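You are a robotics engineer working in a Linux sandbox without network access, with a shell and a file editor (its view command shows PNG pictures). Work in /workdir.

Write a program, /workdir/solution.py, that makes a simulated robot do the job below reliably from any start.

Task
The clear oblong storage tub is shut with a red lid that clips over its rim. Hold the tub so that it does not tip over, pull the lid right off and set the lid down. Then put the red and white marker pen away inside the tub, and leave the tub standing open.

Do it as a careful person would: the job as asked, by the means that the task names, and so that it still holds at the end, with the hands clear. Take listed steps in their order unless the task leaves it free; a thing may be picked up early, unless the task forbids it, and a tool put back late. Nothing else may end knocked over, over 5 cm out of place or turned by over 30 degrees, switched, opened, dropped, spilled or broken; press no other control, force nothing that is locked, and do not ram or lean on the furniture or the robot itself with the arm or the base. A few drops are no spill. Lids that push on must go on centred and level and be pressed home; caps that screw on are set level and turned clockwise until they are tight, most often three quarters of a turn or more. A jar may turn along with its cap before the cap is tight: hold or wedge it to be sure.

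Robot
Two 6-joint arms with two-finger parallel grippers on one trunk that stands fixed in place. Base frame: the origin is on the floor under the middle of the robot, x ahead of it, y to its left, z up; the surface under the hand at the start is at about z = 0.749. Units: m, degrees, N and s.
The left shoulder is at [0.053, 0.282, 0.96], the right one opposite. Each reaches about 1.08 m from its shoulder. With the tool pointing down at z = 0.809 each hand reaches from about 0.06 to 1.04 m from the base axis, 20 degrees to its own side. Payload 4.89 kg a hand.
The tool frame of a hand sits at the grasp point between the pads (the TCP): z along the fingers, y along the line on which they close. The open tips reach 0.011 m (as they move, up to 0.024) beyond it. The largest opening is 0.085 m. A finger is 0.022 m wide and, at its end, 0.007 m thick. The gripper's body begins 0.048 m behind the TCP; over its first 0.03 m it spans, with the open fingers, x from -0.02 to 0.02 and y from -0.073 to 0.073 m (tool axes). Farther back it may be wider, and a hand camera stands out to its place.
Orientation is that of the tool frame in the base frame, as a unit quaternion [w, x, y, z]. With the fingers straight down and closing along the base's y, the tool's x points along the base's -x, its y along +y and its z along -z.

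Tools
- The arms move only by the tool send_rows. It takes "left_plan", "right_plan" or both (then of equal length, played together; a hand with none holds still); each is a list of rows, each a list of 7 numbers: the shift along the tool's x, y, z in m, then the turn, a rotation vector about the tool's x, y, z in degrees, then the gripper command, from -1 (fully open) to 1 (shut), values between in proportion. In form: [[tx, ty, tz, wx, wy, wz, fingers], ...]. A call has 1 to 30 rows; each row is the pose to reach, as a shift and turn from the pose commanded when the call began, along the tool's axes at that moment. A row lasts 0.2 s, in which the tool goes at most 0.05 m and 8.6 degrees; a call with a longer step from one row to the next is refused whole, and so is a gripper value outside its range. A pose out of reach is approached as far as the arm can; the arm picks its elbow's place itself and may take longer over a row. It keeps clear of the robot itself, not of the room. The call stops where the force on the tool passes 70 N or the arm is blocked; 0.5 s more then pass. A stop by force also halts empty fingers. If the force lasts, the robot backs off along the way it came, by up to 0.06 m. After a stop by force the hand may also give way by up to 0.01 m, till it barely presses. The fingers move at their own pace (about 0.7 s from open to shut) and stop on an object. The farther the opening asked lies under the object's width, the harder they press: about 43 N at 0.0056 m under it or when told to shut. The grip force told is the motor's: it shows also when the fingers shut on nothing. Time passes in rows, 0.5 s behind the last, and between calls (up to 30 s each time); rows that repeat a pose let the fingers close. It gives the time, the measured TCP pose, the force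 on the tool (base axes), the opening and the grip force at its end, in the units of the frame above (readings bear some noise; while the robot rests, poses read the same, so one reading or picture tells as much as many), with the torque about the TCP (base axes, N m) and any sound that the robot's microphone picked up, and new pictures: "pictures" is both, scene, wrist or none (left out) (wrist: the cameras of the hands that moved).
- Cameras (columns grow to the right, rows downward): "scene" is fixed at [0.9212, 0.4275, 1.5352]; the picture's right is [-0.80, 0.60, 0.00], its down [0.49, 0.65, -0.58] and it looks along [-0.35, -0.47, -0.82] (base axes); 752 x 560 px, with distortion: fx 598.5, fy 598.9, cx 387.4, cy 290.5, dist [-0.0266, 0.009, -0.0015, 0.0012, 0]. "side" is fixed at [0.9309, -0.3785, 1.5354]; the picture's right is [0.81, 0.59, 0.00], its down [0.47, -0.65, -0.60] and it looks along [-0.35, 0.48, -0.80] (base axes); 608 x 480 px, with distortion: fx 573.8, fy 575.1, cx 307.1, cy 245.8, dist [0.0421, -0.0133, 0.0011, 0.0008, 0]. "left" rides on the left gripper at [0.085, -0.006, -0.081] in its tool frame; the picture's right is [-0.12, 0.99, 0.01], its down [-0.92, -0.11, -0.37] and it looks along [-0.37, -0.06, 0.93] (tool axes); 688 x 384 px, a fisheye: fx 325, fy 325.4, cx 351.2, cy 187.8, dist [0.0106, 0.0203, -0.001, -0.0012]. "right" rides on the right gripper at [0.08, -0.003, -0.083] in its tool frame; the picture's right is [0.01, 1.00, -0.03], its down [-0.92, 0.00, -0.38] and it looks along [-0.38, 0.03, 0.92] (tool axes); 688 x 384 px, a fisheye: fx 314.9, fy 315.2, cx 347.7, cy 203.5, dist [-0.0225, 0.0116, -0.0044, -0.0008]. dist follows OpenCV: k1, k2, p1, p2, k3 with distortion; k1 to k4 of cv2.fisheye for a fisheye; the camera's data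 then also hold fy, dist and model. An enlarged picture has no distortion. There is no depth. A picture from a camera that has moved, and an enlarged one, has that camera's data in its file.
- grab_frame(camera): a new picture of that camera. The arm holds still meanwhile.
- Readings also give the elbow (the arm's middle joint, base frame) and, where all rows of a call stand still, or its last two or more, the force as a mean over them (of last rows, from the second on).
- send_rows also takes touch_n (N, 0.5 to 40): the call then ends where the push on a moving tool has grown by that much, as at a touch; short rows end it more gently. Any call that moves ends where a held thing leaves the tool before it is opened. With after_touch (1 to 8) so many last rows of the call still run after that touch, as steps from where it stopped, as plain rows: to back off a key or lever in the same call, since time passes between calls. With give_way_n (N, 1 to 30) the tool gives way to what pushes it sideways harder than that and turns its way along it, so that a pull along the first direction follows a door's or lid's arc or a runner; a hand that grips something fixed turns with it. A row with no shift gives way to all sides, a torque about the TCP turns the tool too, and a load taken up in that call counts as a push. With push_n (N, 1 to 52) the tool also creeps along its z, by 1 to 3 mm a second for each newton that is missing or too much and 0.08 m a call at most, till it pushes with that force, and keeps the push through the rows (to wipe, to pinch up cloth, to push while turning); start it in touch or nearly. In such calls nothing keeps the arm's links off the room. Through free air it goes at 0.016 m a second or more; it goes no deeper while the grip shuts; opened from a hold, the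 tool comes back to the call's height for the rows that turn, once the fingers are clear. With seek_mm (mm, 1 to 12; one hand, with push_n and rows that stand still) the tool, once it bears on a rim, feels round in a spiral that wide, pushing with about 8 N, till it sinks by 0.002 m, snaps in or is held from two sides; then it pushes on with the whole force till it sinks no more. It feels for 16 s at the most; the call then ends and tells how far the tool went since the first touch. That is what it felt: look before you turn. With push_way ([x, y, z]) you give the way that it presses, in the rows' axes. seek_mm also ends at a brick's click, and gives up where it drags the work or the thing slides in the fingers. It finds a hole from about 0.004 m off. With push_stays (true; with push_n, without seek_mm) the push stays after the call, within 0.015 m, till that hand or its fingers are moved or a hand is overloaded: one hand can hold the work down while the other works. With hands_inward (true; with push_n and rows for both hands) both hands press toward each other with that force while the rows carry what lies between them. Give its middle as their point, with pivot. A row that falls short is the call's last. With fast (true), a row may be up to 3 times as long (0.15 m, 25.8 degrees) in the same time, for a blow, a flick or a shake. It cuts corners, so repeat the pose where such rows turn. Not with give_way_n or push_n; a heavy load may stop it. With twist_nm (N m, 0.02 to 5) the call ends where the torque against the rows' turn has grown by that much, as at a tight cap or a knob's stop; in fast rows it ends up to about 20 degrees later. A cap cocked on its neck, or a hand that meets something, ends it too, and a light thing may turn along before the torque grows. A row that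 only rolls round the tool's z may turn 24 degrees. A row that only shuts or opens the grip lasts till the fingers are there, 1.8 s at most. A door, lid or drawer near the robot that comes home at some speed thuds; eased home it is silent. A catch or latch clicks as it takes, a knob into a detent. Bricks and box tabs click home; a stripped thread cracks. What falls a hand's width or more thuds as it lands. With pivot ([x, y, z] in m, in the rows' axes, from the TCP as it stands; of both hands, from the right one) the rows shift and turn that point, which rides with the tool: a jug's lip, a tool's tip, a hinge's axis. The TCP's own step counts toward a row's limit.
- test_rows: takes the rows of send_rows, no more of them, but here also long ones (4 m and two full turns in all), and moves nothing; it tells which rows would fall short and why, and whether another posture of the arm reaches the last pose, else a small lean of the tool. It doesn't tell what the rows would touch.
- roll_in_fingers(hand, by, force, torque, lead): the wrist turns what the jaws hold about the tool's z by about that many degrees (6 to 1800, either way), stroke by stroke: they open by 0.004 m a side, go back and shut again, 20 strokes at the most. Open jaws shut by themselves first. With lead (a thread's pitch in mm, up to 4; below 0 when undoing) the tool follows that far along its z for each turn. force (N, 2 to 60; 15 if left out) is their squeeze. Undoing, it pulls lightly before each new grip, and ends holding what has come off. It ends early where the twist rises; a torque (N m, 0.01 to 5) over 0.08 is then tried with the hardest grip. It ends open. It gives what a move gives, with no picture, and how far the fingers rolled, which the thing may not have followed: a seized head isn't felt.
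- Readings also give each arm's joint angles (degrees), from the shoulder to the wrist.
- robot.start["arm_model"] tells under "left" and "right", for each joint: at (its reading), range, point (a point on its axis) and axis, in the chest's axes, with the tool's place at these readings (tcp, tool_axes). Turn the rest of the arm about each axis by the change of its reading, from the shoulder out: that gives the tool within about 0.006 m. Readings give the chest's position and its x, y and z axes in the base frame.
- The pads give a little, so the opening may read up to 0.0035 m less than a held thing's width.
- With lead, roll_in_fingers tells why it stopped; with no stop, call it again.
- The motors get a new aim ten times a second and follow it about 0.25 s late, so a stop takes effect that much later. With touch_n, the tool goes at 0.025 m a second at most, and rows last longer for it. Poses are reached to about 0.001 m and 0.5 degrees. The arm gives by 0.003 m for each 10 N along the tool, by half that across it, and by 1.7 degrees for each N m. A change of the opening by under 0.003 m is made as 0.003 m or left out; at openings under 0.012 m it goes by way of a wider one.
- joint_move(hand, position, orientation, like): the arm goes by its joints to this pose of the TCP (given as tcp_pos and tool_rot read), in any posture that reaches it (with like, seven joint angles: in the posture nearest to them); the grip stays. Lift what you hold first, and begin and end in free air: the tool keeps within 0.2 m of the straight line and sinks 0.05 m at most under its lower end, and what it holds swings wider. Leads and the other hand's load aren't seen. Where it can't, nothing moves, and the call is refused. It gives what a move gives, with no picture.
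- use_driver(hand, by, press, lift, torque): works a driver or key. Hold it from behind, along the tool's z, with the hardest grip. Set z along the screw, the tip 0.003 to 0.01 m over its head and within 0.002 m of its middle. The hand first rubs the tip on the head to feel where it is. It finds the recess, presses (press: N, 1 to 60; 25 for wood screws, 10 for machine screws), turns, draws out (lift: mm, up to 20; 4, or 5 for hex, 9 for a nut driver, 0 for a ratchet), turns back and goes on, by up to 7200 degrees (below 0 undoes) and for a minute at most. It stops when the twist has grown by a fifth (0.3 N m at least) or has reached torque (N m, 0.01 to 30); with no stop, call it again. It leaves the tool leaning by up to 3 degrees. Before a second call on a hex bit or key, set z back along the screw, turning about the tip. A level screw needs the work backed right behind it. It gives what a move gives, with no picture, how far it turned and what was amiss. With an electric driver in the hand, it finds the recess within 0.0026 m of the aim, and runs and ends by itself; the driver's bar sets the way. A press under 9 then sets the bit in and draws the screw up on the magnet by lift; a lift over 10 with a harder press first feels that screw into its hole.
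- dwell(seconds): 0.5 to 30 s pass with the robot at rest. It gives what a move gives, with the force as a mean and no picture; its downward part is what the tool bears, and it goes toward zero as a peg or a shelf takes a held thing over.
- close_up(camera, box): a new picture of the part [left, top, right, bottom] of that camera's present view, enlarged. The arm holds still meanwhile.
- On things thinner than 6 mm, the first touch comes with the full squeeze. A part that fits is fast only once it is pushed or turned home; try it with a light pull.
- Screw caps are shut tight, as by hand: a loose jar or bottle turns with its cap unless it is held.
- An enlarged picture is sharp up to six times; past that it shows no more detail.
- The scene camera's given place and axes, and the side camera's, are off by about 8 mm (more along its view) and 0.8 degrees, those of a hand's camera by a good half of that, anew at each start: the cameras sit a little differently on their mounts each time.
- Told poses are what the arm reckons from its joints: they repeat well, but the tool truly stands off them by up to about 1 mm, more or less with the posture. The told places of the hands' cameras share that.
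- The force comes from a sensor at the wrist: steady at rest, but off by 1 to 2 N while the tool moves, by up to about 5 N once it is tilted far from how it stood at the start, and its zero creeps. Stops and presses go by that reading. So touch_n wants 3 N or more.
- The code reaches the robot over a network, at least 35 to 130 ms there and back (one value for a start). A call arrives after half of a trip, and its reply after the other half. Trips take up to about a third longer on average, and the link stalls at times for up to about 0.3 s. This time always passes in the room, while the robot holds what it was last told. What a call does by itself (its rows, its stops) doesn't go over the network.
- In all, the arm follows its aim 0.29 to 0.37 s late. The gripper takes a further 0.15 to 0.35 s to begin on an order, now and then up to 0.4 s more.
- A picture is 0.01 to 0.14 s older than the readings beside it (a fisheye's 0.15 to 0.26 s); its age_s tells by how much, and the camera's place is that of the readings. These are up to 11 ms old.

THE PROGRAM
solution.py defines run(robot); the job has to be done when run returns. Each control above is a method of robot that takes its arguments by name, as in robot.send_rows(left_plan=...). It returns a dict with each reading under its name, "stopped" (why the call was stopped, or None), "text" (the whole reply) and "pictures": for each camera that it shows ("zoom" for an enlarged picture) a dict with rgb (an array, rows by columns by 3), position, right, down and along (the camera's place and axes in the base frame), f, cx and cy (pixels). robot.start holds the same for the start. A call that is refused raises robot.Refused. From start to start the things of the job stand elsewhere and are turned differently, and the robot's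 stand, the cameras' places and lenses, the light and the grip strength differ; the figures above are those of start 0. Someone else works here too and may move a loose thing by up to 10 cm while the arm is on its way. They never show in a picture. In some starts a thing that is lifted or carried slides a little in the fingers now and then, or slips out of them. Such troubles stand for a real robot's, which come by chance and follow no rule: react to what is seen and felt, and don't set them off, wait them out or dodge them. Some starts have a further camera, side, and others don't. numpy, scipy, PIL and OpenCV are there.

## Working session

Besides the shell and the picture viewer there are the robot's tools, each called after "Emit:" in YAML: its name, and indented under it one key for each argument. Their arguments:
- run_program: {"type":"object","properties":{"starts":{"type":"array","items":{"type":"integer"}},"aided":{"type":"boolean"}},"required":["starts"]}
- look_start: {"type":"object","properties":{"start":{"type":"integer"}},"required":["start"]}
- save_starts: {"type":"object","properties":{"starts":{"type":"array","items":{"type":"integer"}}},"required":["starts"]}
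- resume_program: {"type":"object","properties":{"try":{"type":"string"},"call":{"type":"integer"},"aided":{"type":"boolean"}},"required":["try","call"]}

Start 0 reads:
t: 0.0
left_tcp_pos: [0.6041, 0.2573, 1.0465]
left_tool_rot: [0.0, 0.0, 1.0, 0.0]
left_force: [0.0, 0.0, 0.0]
left_torque: [0.0, 0.0, 0.0]
left_width: 0.085
left_finger_force: 0.0
left_joint angles: [3.0, 9.6, 0.0, 93.8, 103.3, 90.0, 3.0]
left_elbow: [0.1301, 0.4089, 1.3791]
right_tcp_pos: [0.6448, -0.1838, 1.0319]
right_tool_rot: [0.0, 0.0, 1.0, 0.0]
right_force: [0.0, 0.0, 0.0]
right_torque: [0.0, 0.0, 0.0]
right_width: 0.085
right_finger_force: 0.0
right_joint angles: [9.7, 18.5, 0.0, 84.7, 103.1, 90.0, 9.8]
right_elbow: [0.191, -0.3899, 1.3631]
chest position: [0.0001, -0.0001, 0.9601]
chest axes: [[1.0, -0.0004, 0.0], [0.0004, 1.0, 0.0], [0.0, 0.0, 1.0]]
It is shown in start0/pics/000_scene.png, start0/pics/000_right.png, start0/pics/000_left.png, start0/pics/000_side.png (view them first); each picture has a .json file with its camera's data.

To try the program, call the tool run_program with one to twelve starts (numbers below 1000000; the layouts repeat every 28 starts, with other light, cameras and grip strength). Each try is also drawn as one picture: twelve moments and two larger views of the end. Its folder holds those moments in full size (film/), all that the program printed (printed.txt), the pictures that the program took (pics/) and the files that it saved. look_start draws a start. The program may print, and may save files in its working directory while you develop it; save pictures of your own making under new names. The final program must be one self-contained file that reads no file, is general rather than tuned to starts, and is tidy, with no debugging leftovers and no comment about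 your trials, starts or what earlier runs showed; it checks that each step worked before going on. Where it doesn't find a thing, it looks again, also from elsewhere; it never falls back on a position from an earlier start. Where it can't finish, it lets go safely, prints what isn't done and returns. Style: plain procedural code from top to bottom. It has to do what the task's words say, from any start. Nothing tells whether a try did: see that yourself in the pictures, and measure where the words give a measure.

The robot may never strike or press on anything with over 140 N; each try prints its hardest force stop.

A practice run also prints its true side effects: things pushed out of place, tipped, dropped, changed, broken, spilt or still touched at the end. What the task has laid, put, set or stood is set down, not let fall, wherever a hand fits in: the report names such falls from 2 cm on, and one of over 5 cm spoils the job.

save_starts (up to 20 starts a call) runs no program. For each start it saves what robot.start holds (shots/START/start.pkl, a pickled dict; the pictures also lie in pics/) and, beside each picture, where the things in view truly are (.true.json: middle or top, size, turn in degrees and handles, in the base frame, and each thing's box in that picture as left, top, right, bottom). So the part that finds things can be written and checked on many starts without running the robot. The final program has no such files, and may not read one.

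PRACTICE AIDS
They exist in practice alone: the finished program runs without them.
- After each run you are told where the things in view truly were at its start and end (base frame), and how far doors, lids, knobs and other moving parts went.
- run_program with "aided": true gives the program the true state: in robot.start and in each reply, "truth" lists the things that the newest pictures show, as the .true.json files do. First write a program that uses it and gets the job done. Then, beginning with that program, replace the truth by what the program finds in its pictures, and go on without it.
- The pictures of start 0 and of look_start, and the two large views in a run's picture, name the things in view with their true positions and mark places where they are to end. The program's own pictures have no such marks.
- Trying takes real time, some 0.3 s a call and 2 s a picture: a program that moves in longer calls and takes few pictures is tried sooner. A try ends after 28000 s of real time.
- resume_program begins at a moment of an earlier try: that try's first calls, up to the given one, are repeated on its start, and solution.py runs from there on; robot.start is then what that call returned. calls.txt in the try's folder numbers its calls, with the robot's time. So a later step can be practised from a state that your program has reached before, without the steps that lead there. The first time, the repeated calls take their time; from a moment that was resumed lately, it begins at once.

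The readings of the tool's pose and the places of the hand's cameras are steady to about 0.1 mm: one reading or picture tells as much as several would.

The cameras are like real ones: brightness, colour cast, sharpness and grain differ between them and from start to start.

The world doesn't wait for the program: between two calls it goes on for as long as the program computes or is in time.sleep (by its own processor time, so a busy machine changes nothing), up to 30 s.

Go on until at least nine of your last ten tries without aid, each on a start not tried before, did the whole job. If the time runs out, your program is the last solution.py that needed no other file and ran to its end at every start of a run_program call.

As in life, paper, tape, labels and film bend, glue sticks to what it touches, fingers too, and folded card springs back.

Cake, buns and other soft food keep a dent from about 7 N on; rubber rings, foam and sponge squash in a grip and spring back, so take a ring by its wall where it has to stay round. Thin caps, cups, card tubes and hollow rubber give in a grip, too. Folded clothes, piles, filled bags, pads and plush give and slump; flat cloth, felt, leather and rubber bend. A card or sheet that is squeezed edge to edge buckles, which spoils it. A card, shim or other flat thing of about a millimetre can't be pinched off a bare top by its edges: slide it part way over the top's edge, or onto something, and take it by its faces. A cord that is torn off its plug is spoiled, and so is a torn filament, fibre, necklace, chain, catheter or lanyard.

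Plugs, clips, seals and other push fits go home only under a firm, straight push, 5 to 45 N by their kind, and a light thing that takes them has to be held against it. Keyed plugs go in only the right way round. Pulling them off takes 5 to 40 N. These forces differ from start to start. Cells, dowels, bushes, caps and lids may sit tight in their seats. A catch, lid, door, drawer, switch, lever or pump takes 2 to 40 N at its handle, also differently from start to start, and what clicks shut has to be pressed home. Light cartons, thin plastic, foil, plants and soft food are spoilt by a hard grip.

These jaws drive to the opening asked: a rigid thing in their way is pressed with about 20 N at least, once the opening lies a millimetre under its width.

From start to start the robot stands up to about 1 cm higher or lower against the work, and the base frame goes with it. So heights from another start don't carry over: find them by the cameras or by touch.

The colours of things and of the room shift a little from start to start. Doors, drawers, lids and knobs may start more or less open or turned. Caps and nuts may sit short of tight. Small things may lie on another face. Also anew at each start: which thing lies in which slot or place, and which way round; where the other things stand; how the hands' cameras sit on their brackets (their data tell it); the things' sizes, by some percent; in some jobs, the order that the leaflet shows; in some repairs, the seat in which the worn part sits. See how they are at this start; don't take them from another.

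```bash
cd /workdir; ls -laR . | head -50; for f in start0/pics/*.json; do echo $f; cat $f; echo; done; nproc; python3 -c "import cv2, scipy, numpy; print(cv2.__version__, scipy.__version__, numpy.__version__)"
```

```text
.:
total 16
drwxr-xr-x  4 agent agent 4096 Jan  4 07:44 .
drwxr-xr-x 22 root  root  4096 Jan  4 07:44 ..
drwxr-xr-x  2 agent agent 4096 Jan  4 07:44 pics
drwxr-xr-x  3 agent agent 4096 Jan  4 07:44 start0

./pics:
total 8
drwxr-xr-x 2 agent agent 4096 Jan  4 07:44 .
drwxr-xr-x 4 agent agent 4096 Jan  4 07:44 ..

./start0:
total 12
drwxr-xr-x 3 agent agent 4096 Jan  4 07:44 .
drwxr-xr-x 4 agent agent 4096 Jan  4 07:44 ..
drwxr-xr-x 2 agent agent 4096 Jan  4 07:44 pics

./start0/pics:
total 1684
drwxr-xr-x 2 agent agent   4096 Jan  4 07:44 .
drwxr-xr-x 3 agent agent   4096 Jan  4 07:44 ..
-rw-r--r-- 1 agent agent    276 Jan  1  1970 000_left.json
-rw-r--r-- 1 agent agent 353116 Jan  1  1970 000_left.png
-rw-r--r-- 1 agent agent    277 Jan  1  1970 000_right.json
-rw-r--r-- 1 agent agent 335783 Jan  1  1970 000_right.png
-rw-r--r-- 1 agent agent    275 Jan  1  1970 000_scene.json
-rw-r--r-- 1 agent agent 608131 Jan  1  1970 000_scene.png
-rw-r--r-- 1 agent agent    275 Jan  1  1970 000_side.json
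-rw-r--r-- 1 agent agent 393271 Jan  1  1970 000_side.png
start0/pics/000_left.json
{"position": [0.5192, 0.2513, 1.1277], "right": [0.1214, 0.9926, -0.0134], "down": [0.9224, -0.1078, 0.3707], "along": [0.3665, -0.0573, -0.9286], "f": 325.0, "cx": 351.2, "cy": 187.8, "fy": 325.4, "dist": [0.0106, 0.0203, -0.001, -0.0012], "model": "fisheye", "age_s": 0.194}
start0/pics/000_right.json
{"position": [0.5649, -0.187, 1.1159], "right": [-0.0103, 0.9995, 0.0298], "down": [0.9247, -0.0018, 0.3805], "along": [0.3804, 0.0316, -0.9243], "f": 314.9, "cx": 347.7, "cy": 203.5, "fy": 315.2, "dist": [-0.0225, 0.0116, -0.0044, -0.0008], "model": "fisheye", "age_s": 0.244}
start0/pics/000_scene.json
{"position": [0.9212, 0.4275, 1.5352], "right": [-0.8028, 0.5962, 0.0], "down": [0.486, 0.6544, -0.5794], "along": [-0.3454, -0.4651, -0.8151], "f": 598.5, "cx": 387.4, "cy": 290.5, "fy": 598.9, "dist": [-0.0266, 0.009, -0.0015, 0.0012, 0], "model": "radial", "age_s": 0.092}
start0/pics/000_side.json
{"position": [0.9309, -0.3785, 1.5354], "right": [0.8078, 0.5895, 0.0], "down": [0.4714, -0.6461, -0.6003], "along": [-0.3538, 0.4849, -0.7998], "f": 573.8, "cx": 307.1, "cy": 245.8, "fy": 575.1, "dist": [0.0421, -0.0133, 0.0011, 0.0008, 0], "model": "radial", "age_s": 0.07}
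2
4.12.0 1.16.1 2.3.5
```

View /workdir/start0/pics/000_scene.png

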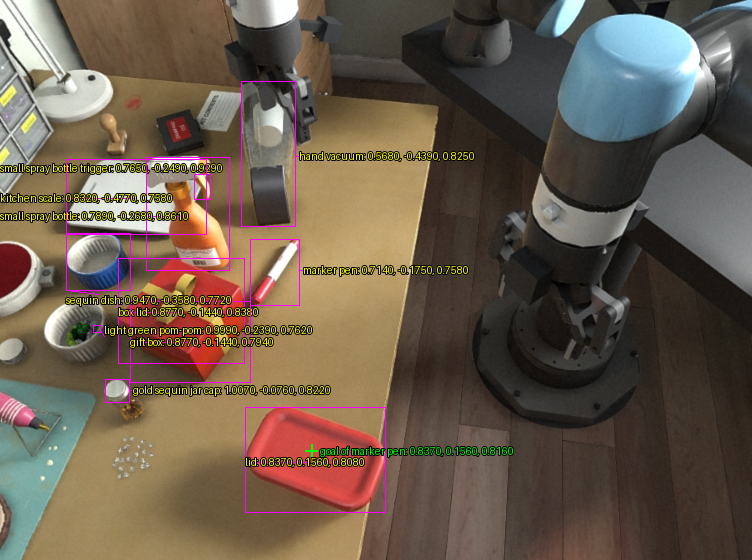

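View /workdir/start0/pics/000_side.png

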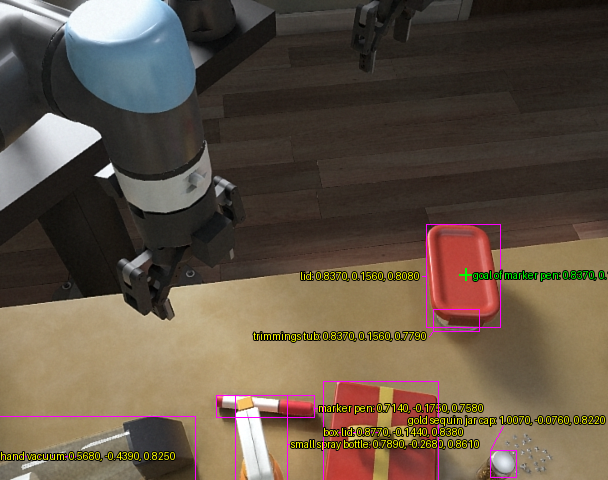

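View /workdir/start0/pics/000_left.png

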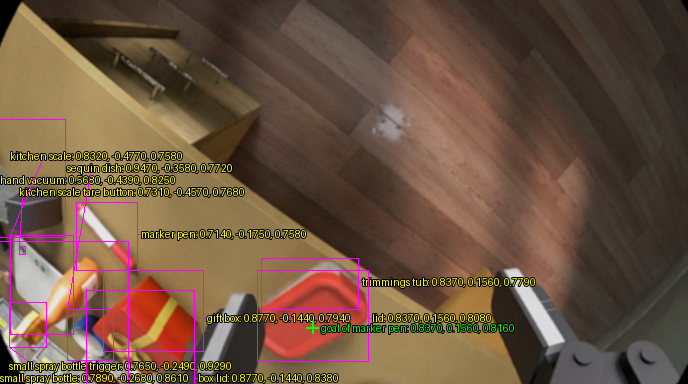

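View /workdir/start0/pics/000_right.png

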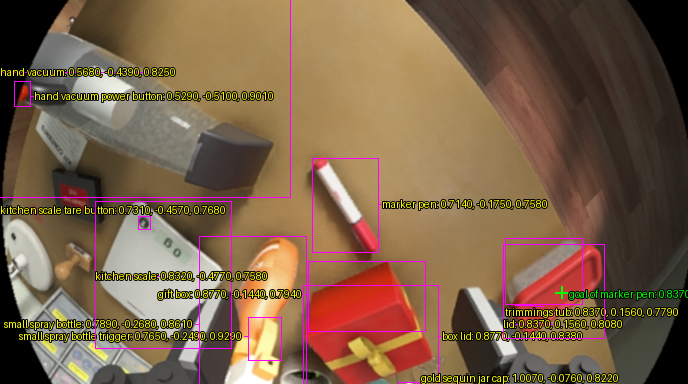

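Emit:
save_starts:
  starts: [0,1,2,3,4,5,6,7,8,9,10,11,12,13]

```text
shots/0: start.pkl, pics/000_scene.true.json, pics/000_right.true.json, pics/000_left.true.json, pics/000_side.true.json
shots/1: start.pkl, pics/000_scene.true.json, pics/000_right.true.json, pics/000_left.true.json, pics/000_side.true.json
shots/2: start.pkl, pics/000_scene.true.json, pics/000_right.true.json, pics/000_left.true.json, pics/000_side.true.json
shots/3: start.pkl, pics/000_scene.true.json, pics/000_right.true.json, pics/000_left.true.json, pics/000_side.true.json
shots/4: start.pkl, pics/000_scene.true.json, pics/000_right.true.json, pics/000_left.true.json, pics/000_side.true.json
shots/5: start.pkl, pics/000_scene.true.json, pics/000_right.true.json, pics/000_left.true.json, pics/000_side.true.json
shots/6: start.pkl, pics/000_scene.true.json, pics/000_right.true.json, pics/000_left.true.json, pics/000_side.true.json
shots/7: start.pkl, pics/000_scene.true.json, pics/000_right.true.json, pics/000_left.true.json, pics/000_side.true.json
shots/8: start.pkl, pics/000_scene.true.json, pics/000_right.true.json, pics/000_left.true.json, pics/000_side.true.json
shots/9: start.pkl, pics/000_scene.true.json, pics/000_right.true.json, pics/000_left.true.json, pics/000_side.true.json
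shots/10: start.pkl, pics/000_scene.true.json, pics/000_right.true.json, pics/000_left.true.json, pics/000_side.true.json
shots/11: start.pkl, pics/000_scene.true.json, pics/000_right.true.json, pics/000_left.true.json, pics/000_side.true.json
shots/12: start.pkl, pics/000_scene.true.json, pics/000_right.true.json, pics/000_left.true.json, pics/000_side.true.json
shots/13: start.pkl, pics/000_scene.true.json, pics/000_right.true.json, pics/000_left.true.json, pics/000_side.true.json
```

```bash
cd /workdir; ls -R shots | head -40; cat shots/0/pics/*scene.true.json
```

```text
shots:
0
1
10
11
12
13
2
3
4
5
6
7
8
9

shots/0:
pics
start.pkl

shots/0/pics:
000_left.json
000_left.png
000_left.true.json
000_right.json
000_right.png
000_right.true.json
000_scene.json
000_scene.png
000_scene.true.json
000_side.json
000_side.png
000_side.true.json

shots/1:
pics
start.pkl

shots/1/pics:
000_left.json
{"time_s": 0.0, "things": [{"name": "trimmings tub", "centre": [0.837, 0.156, 0.779], "size": [0.162, 0.09, 0.061], "yaw": -57.0, "tilt": 0, "foot_top_z": [0.749, 0.81]}, {"name": "marker pen", "centre": [0.714, -0.175, 0.758], "size": [0.135, 0.02, 0.018], "yaw": 31.0, "tilt": 0, "foot_top_z": [0.749, 0.767], "box": [250, 239, 299, 305]}, {"name": "small spray bottle trigger", "centre": [0.765, -0.249, 0.929], "handles": [[0.759, -0.245, 0.924]], "moves": "turns", "axis": [-0.62, -0.78, 0.0], "pivot": [0.768, -0.252, 0.952], "now": -0.0, "shut_open": [0.0, 20.0], "box": [194, 174, 210, 199]}, {"name": "small spray bottle", "centre": [0.789, -0.268, 0.861], "size": [0.099, 0.052, 0.225], "yaw": -39.0, "tilt": 0, "foot_top_z": [0.749, 0.974], "box": [146, 157, 229, 270]}, {"name": "box lid", "centre": [0.877, -0.144, 0.838], "size": [0.129, 0.129, 0.048], "yaw": -152.0, "tilt": 0,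 "foot_top_z": [0.814, 0.863], "box": [118, 258, 244, 363]}, {"name": "gift box", "centre": [0.877, -0.144, 0.794], "size": [0.121, 0.121, 0.09], "yaw": -152.0, "tilt": 0, "foot_top_z": [0.749, 0.839], "box": [130, 301, 250, 382]}, {"name": "lid", "centre": [0.837, 0.156, 0.808], "size": [0.17, 0.098, 0.017], "yaw": -57.0, "tilt": 0, "foot_top_z": [0.8, 0.817], "box": [245, 407, 385, 512]}, {"name": "hand vacuum power button", "centre": [0.529, -0.51, 0.901], "handles": [[0.529, -0.51, 0.903]], "moves": "slides", "axis": [-0.01, -0.01, -1.0], "now": -0.0, "shut_open": [0.0, 0.002]}, {"name": "hand vacuum", "centre": [0.568, -0.439, 0.825], "size": [0.381, 0.104, 0.154], "yaw": -119.0, "tilt": 1, "foot_top_z": [0.745, 0.905], "handles": [[0.508, -0.547, 0.887]], "box": [241, 81, 295, 226]}, {"name": "kitchen scale tare button", "centre": [0.731, -0.457, 0.768], "handles": [[0.731, -0.457, 0.77]], "moves": "slides", "axis": [0.0, 0.0, -1.0], "now": -0.0, "shut_open": [0.0, 0.002]}, {"name": "gold sequin jar cap", "centre": [1.007, -0.076, 0.822], "size": [0.028, 0.028, 0.012], "yaw": -118.0, "tilt": 0, "foot_top_z": [0.816, 0.828], "box": [105, 379, 129, 402]}, {"name": "sequin dish", "centre": [0.947, -0.358, 0.772], "size": [0.09, 0.088, 0.046], "yaw": -163.0, "tilt": 0, "foot_top_z": [0.749, 0.795], "box": [66, 233, 130, 290]}, {"name": "kitchen scale", "centre": [0.832, -0.477, 0.758], "size": [0.17, 0.22, 0.018], "yaw": -133.0, "tilt": 0, "foot_top_z": [0.749, 0.767], "box": [66, 159, 206, 234]}, {"name": "light green pom-pom", "centre": [0.999, -0.239, 0.762], "size": [0.009, 0.009, 0.009], "yaw": -155.0, "tilt": 0, "foot_top_z": [0.757, 0.766], "box": [93, 325, 100, 332]}]}
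```

```bash
cd /workdir; cat > tr.py <<'E'
import json,glob,pickle,sys
def truth(s):
    d={}
    for f in glob.glob(f'/workdir/shots/{s}/pics/*.true.json'):
        for t in json.load(open(f))['things']: d[t['name']]=t
    return d
if __name__=='__main__':
  import os
  for s in sorted(map(int,os.listdir('shots'))):
    d=truth(s); st=pickle.load(open(f'shots/{s}/start.pkl','rb'))
    print(s,list(st['pictures']),st['left_tcp_pos'],st['right_tcp_pos'], st['pictures']['scene']['position'])
    for n in d:
        if 'tub' in n or n=='lid' or 'marker' in n: print('   ',n,d[n]['centre'],d[n]['size'],d[n]['yaw'],d[n]['foot_top_z'])
E
python3 tr.py; python3 -c "
import pickle
s=pickle.load(open('shots/0/start.pkl','rb'))
for k,v in s.items():
    if k!='pictures': print(k,v)
print({k:v for k,v in s['pictures']['left'].items() if k!='rgb'})
"
python3 -c "
import cv2,numpy as np
for k in range(2):
  ims=[cv2.resize(cv2.imread(f'shots/{s}/pics/000_scene.png'),(640,480)) for s in range(1+6*k,7+6*k)]
  cv2.imwrite(f'm{k}.png',np.vstack([np.hstack(ims[:3]),np.hstack(ims[3:])]))
"
```

```text
0 ['scene', 'right', 'left', 'side'] [0.6041, 0.2573, 1.0465] [0.6448, -0.1838, 1.0319] [0.9212 0.4275 1.5352]
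    trimmings tub [0.837, 0.156, 0.779] [0.162, 0.09, 0.061] -57.0 [0.749, 0.81]
    marker pen [0.714, -0.175, 0.758] [0.135, 0.02, 0.018] 31.0 [0.749, 0.767]
    lid [0.837, 0.156, 0.808] [0.17, 0.098, 0.017] -57.0 [0.8, 0.817]
1 ['scene', 'right', 'left', 'side'] [0.5482, 0.2786, 1.0529] [0.5123, -0.2272, 1.1314] [0.9864 0.4677 1.452 ]
    trimmings tub [0.865, 0.086, 0.785] [0.162, 0.09, 0.061] -35.0 [0.755, 0.816]
    marker pen [0.646, -0.158, 0.764] [0.135, 0.02, 0.018] -141.0 [0.755, 0.773]
    lid [0.865, 0.086, 0.814] [0.17, 0.098, 0.017] -35.0 [0.806, 0.823]
2 ['scene', 'right', 'left', 'side'] [0.5267, 0.3332, 1.0778] [0.637, -0.14, 1.0605] [ 1.0339 -0.121   1.5668]
    trimmings tub [0.863, 0.267, 0.786] [0.162, 0.09, 0.061] -57.0 [0.756, 0.816]
    marker pen [0.773, 0.077, 0.765] [0.135, 0.02, 0.018] -112.0 [0.756, 0.774]
    lid [0.863, 0.267, 0.815] [0.17, 0.098, 0.017] -57.0 [0.807, 0.824]
3 ['scene', 'right', 'left', 'side'] [0.5504, 0.2811, 1.0481] [0.5509, -0.104, 1.0512] [1.2657 0.6283 1.6837]
    trimmings tub [0.817, 0.216, 0.787] [0.162, 0.09, 0.061] -47.0 [0.757, 0.818]
    marker pen [0.529, -0.155, 0.766] [0.135, 0.02, 0.018] -80.0 [0.757, 0.775]
    lid [0.817, 0.216, 0.816] [0.17, 0.098, 0.017] -47.0 [0.808, 0.825]
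4 ['scene', 'right', 'left', 'side'] [0.6187, 0.3626, 1.0712] [0.6109, -0.2829, 1.0639] [1.0048 0.9447 1.5607]
    trimmings tub [0.873, 0.081, 0.779] [0.162, 0.09, 0.061] -50.0 [0.749, 0.81]
    marker pen [0.754, -0.098, 0.758] [0.135, 0.02, 0.018] 5.0 [0.749, 0.767]
5 ['scene', 'right', 'left', 'side'] [0.6412, 0.3947, 1.1245] [0.5799, -0.1711, 1.0248] [0.1607 0.6045 1.3668]
    trimmings tub [0.851, 0.104, 0.776] [0.162, 0.09, 0.061] -55.0 [0.746, 0.806]
    marker pen [0.639, -0.099, 0.755] [0.135, 0.02, 0.018] -84.0 [0.746, 0.764]
    lid [0.851, 0.104, 0.805] [0.17, 0.098, 0.017] -55.0 [0.797, 0.813]
6 ['scene', 'right', 'left', 'side'] [0.6276, 0.3173, 1.0493] [0.6128, -0.2018, 1.0628] [ 1.0385 -0.0486  1.5599]
    trimmings tub [0.81, 0.124, 0.778] [0.162, 0.09, 0.061] -59.0 [0.748, 0.808]
    marker pen [0.545, -0.082, 0.757] [0.135, 0.02, 0.018] -164.0 [0.748, 0.766]
    lid [0.81, 0.124, 0.807] [0.17, 0.098, 0.017] -59.0 [0.799, 0.815]
7 ['scene', 'right', 'left', 'side'] [0.6774, 0.386, 1.0509] [0.5305, -0.1819, 1.0843] [1.2682 0.2674 1.4143]
    trimmings tub [0.874, 0.157, 0.783] [0.162, 0.09, 0.061] -25.0 [0.753, 0.814]
    marker pen [0.784, -0.026, 0.762] [0.135, 0.02, 0.018] 140.0 [0.753, 0.771]
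    lid [0.874, 0.157, 0.813] [0.17, 0.098, 0.017] -25.0 [0.804, 0.821]
8 ['scene', 'right', 'left', 'side'] [0.5842, 0.2645, 1.1117] [0.5476, -0.1197, 1.1039] [1.0259 0.4581 1.43  ]
    trimmings tub [0.849, 0.117, 0.79] [0.162, 0.09, 0.061] -48.0 [0.76, 0.82]
    marker pen [0.729, -0.038, 0.769] [0.135, 0.02, 0.018] -61.0 [0.76, 0.778]
    lid [0.849, 0.117, 0.819] [0.17, 0.098, 0.017] -48.0 [0.811, 0.827]
9 ['scene', 'right', 'left', 'side'] [0.4426, 0.54, 1.1057] [0.47, 0.0645, 1.1053] [ 0.6793 -0.1532  1.5054]
    trimmings tub [0.572, 0.601, 0.771] [0.162, 0.09, 0.061] -3.0 [0.741, 0.801]
    marker pen [0.584, 0.317, 0.75] [0.135, 0.02, 0.018] -7.0 [0.741, 0.759]
    lid [0.572, 0.601, 0.8] [0.17, 0.098, 0.017] -3.0 [0.792, 0.808]
10 ['scene', 'right', 'left', 'side'] [0.6179, 0.2083, 1.0563] [0.6311, -0.27, 1.1079] [ 1.085  -0.1645  1.5349]
    trimmings tub [0.868, 0.0, 0.786] [0.162, 0.09, 0.061] -50.0 [0.756, 0.816]
    marker pen [0.663, -0.193, 0.765] [0.135, 0.02, 0.018] 20.0 [0.756, 0.774]
    lid [0.868, 0.0, 0.815] [0.17, 0.098, 0.017] -50.0 [0.807, 0.823]
11 ['scene', 'right', 'left', 'side'] [0.5435, 0.2932, 1.0883] [0.5313, -0.1789, 1.0872] [1.1988 0.2415 1.3667]
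    trimmings tub [0.828, 0.121, 0.788] [0.162, 0.09, 0.061] -60.0 [0.757, 0.818]
    marker pen [0.584, -0.1, 0.766] [0.135, 0.02, 0.018] 72.0 [0.757, 0.775]
    lid [0.828, 0.121, 0.817] [0.17, 0.098, 0.017] -60.0 [0.808, 0.825]
12 ['scene', 'right', 'left', 'side'] [0.4949, 0.3809, 1.048] [0.588, -0.1175, 1.0658] [ 0.8987 -0.402   1.4813]
    trimmings tub [0.856, 0.216, 0.79] [0.162, 0.09, 0.061] -42.0 [0.76, 0.82]
    marker pen [0.597, -0.089, 0.769] [0.135, 0.02, 0.018] -130.0 [0.76, 0.778]
13 ['scene', 'right', 'left', 'side'] [0.5285, 0.1865, 1.131] [0.5066, -0.24, 1.0373] [1.0202 0.5171 1.3788]
    trimmings tub [0.856, 0.107, 0.779] [0.162, 0.09, 0.061] -45.0 [0.749, 0.81]
    marker pen [0.71, -0.228, 0.758] [0.135, 0.02, 0.018] 72.0 [0.749, 0.767]
stopped None
text t: 0.0
left_tcp_pos: [0.6041, 0.2573, 1.0465]
left_tool_rot: [0.0, 0.0, 1.0, 0.0]
left_force: [0.0, 0.0, 0.0]
left_torque: [0.0, 0.0, 0.0]
left_width: 0.085
left_finger_force: 0.0
left_joint angles: [3.0, 9.6, 0.0, 93.8, 103.3, 90.0, 3.0]
left_elbow: [0.1301, 0.4089, 1.3791]
right_tcp_pos: [0.6448, -0.1838, 1.0319]
right_tool_rot: [0.0, 0.0, 1.0, 0.0]
right_force: [0.0, 0.0, 0.0]
right_torque: [0.0, 0.0, 0.0]
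right_width: 0.085
right_finger_force: 0.0
right_joint angles: [9.7, 18.5, 0.0, 84.7, 103.1, 90.0, 9.8]
right_elbow: [0.191, -0.3899, 1.3631]
chest position: [0.0001, -0.0001, 0.9601]
chest axes: [[1.0, -0.0004, 0.0], [0.0004, 1.0, 0.0], [0.0, 0.0, 1.0]]
t 0.0
left_tcp_pos [0.6041, 0.2573, 1.0465]
left_tool_rot [0.0, 0.0, 1.0, 0.0]
left_force [0.0, 0.0, 0.0]
left_torque [0.0, 0.0, 0.0]
left_width 0.085
left_finger_force 0.0
left_joint angles [3.0, 9.6, 0.0, 93.8, 103.3, 90.0, 3.0]
left_elbow [0.1301, 0.4089, 1.3791]
right_tcp_pos [0.6448, -0.1838, 1.0319]
right_tool_rot [0.0, 0.0, 1.0, 0.0]
right_force [0.0, 0.0, 0.0]
right_torque [0.0, 0.0, 0.0]
right_width 0.085
right_finger_force 0.0
right_joint angles [9.7, 18.5, 0.0, 84.7, 103.1, 90.0, 9.8]
right_elbow [0.191, -0.3899, 1.3631]
chest position [0.0001, -0.0001, 0.9601]
chest axes [[1.0, -0.0004, 0.0], [0.0004, 1.0, 0.0], [0.0, 0.0, 1.0]]
arm_model {'left': {'at': [2.99, 9.56, 0.0, 93.8, 103.35, 90.04, 2.97], 'range': [[-170.0, 170.0], [-95.0, 112.0], [0.0, 0.0], [2.0, 164.0], [-66.0, 273.0], [-170.0, 170.0], [-175.0, 175.0]], 'point': [[0.06, 0.42, 0.0], [0.0528, 0.2822, 0.0], [0.0528, 0.2822, 0.0], [0.1301, 0.4093, 0.4191], [0.511, 0.3895, 0.3286], [0.5044, 0.2626, 0.3286], [0.6042, 0.2575, 0.2285]], 'axis': [[0.0, 0.0, -1.0], [0.0521, 0.9986, 0.0], [0.0, 0.0, 0.0], [0.0521, 0.9986, 0.0], [-0.0521, -0.9986, 0.0], [0.9986, -0.0521, -0.0002], [0.0001, -0.0007, 1.0]], 'slides': [False, False, False, False, False, False, False], 'tcp': [0.6042, 0.2576, 0.0865], 'tool_axes': [[-1.0, 0.0002, 0.0001], [0.0002, 1.0, 0.0007], [-0.0001, 0.0007, -1.0]]}, 'right': {'at': [9.74, 18.47, 0.0, 84.66, 103.12, 90.0, 9.76], 'range': [[-170.0, 170.0], [-95.0, 112.0], [0.0, 0.0], [2.0, 164.0], [-66.0, 273.0], [-170.0, 170.0], [-175.0, 175.0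]], 'point': [[0.06, -0.42, 0.0], [0.0367, -0.284, 0.0], [0.0367, -0.284, 0.0], [0.1915, -0.3903, 0.4031], [0.5678, -0.3258, 0.3141], [0.5463, -0.2006, 0.3141], [0.6449, -0.1837, 0.2141]], 'axis': [[0.0, 0.0, 1.0], [-0.1691, 0.9856, 0.0], [0.0, 0.0, 0.0], [-0.1691, 0.9856, 0.0], [0.1691, -0.9856, 0.0], [-0.9856, -0.1691, 0.0001], [-0.0001, -0.0001, -1.0]], 'slides': [False, False, False, False, False, False, False], 'tcp': [0.6449, -0.1837, 0.072], 'tool_axes': [[-1.0, 0.0004, 0.0001], [0.0004, 1.0, -0.0001], [-0.0001, -0.0001, -1.0]]}}
{'position': array([0.5192, 0.2513, 1.1277]), 'right': array([ 0.1214,  0.9926, -0.0134]), 'down': array([ 0.9224, -0.1078,  0.3707]), 'along': array([ 0.3665, -0.0573, -0.9286]), 'f': 325.0, 'cx': 351.2, 'cy': 187.8, 'fy': 325.4, 'dist': array([ 0.0106,  0.0203, -0.001 , -0.0012]), 'model': 'fisheye', 'age_s': 0.194}
```

View /workdir/m0.png

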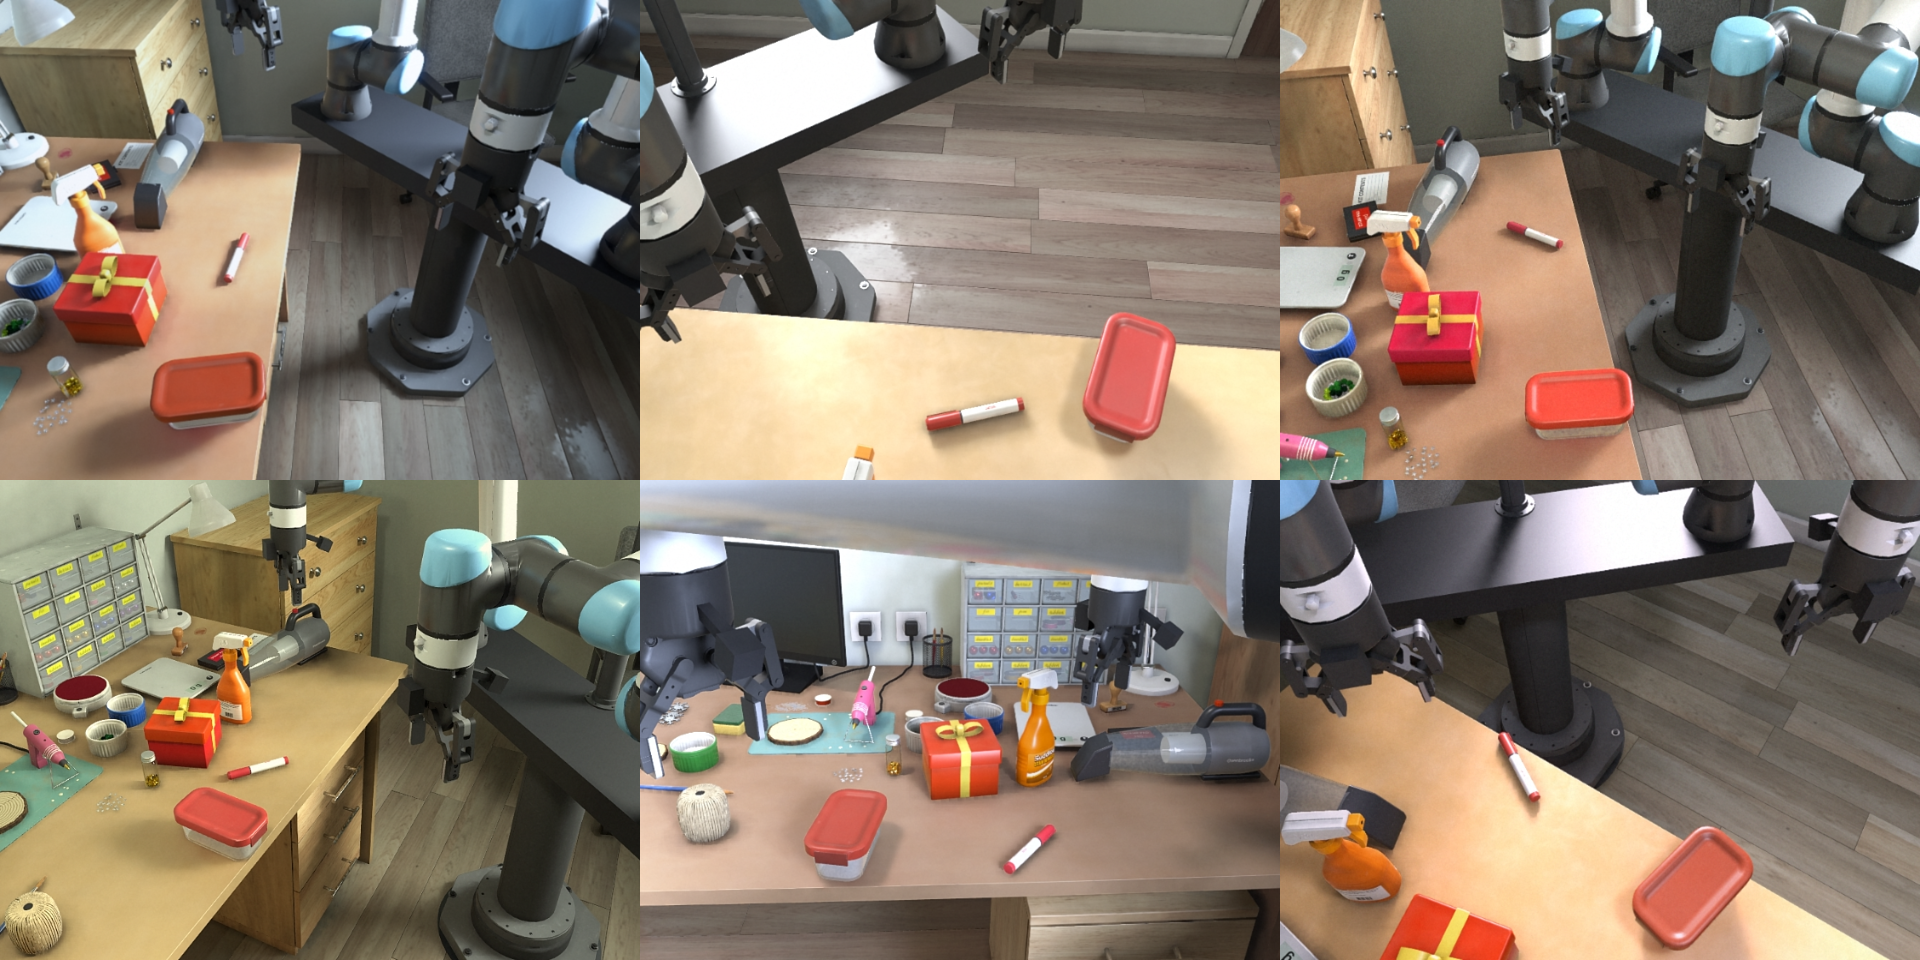

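View /workdir/m1.png

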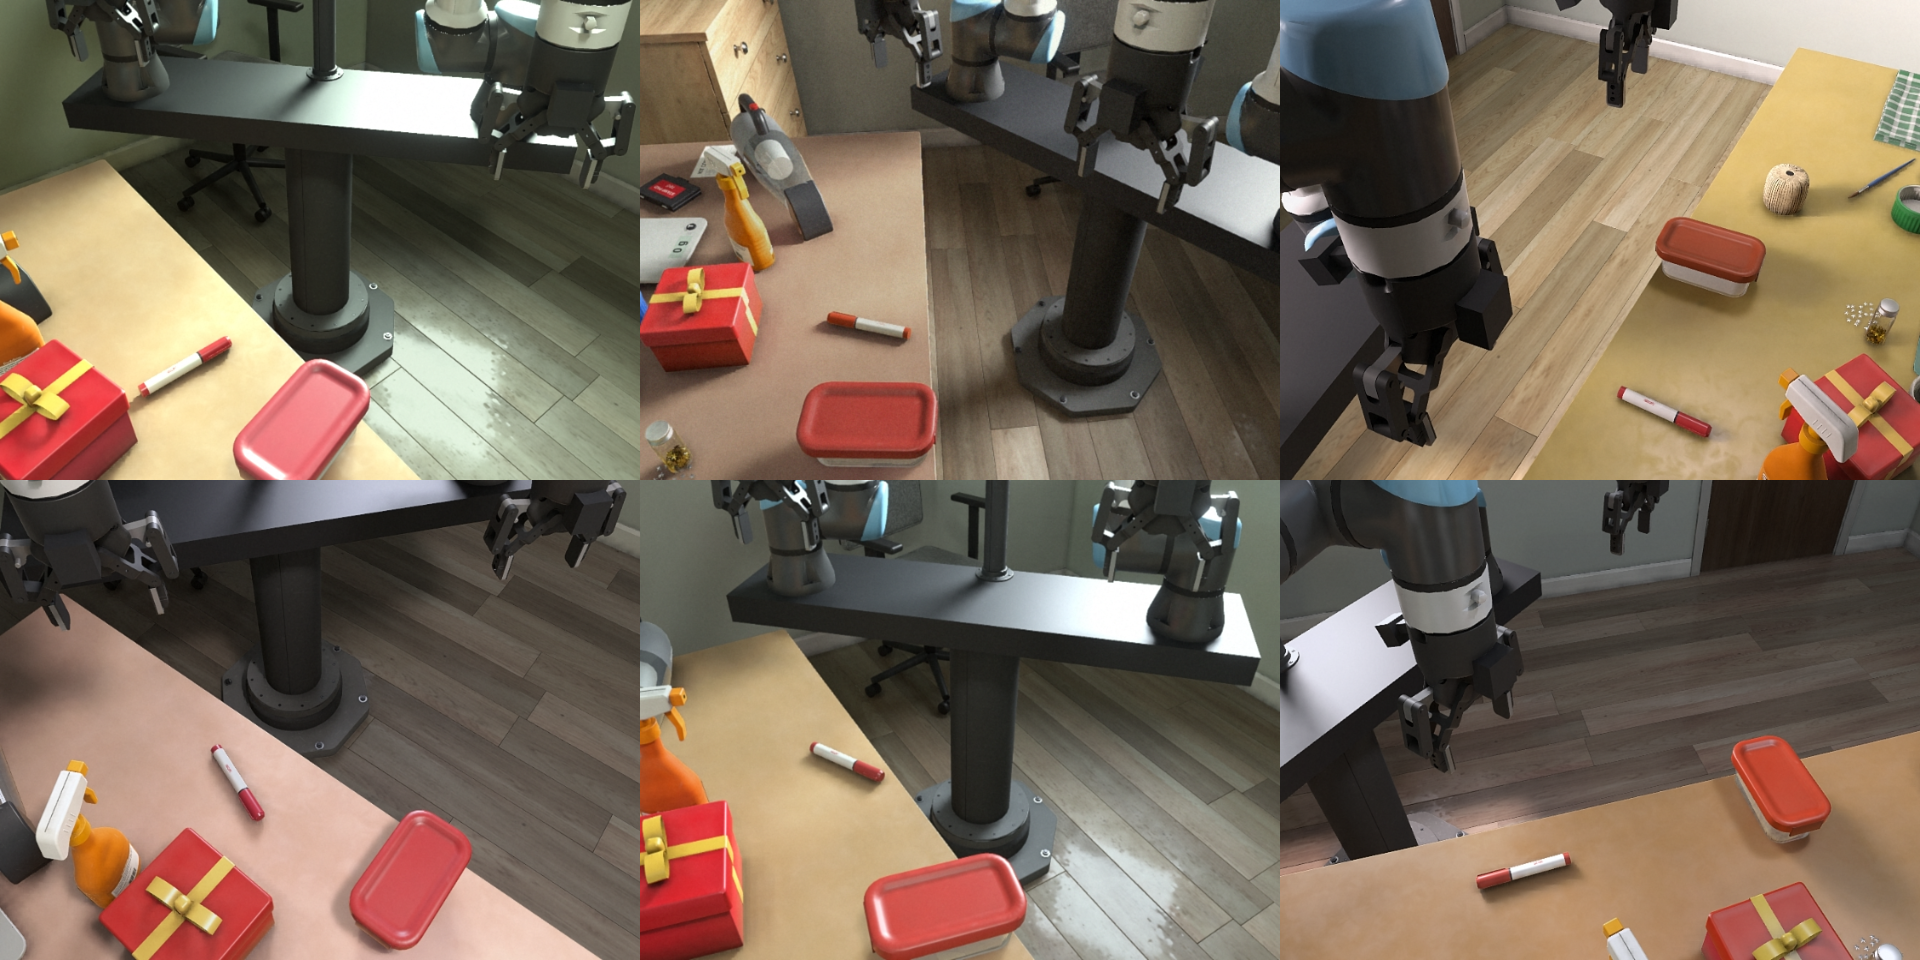

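```bash
cd /workdir; cat > solution.py <<'E'
import numpy as np, cv2
def run(robot):
    st=robot.start
    print(st.keys())
    print(st['truth'])
    tr=st['truth']
    things = tr['things'] if isinstance(tr,dict) and 'things' in tr else tr
    c=np.array([t for t in things if 'tub' in t['name']][0]['centre'])
    for cam in ('scene','side'):
        p=st['pictures'][cam]
        d=c-p['position']; z=d@p['along']
        u=p['cx']+p['f']*(d@p['right'])/z; v=p['cy']+p['f']*(d@p['down'])/z
        r=0.11*p['f']/z
        H,W=p['rgb'].shape[:2]
        try:
            r=robot.close_up(camera=cam,box=[max(0,int(u-r)),max(0,int(v-r)),min(W,int(u+r)),min(H,int(v+r*.7))])
            print(r['text'])
        except robot.Refused as e: print(e)
E
```

```text
(no output)
```

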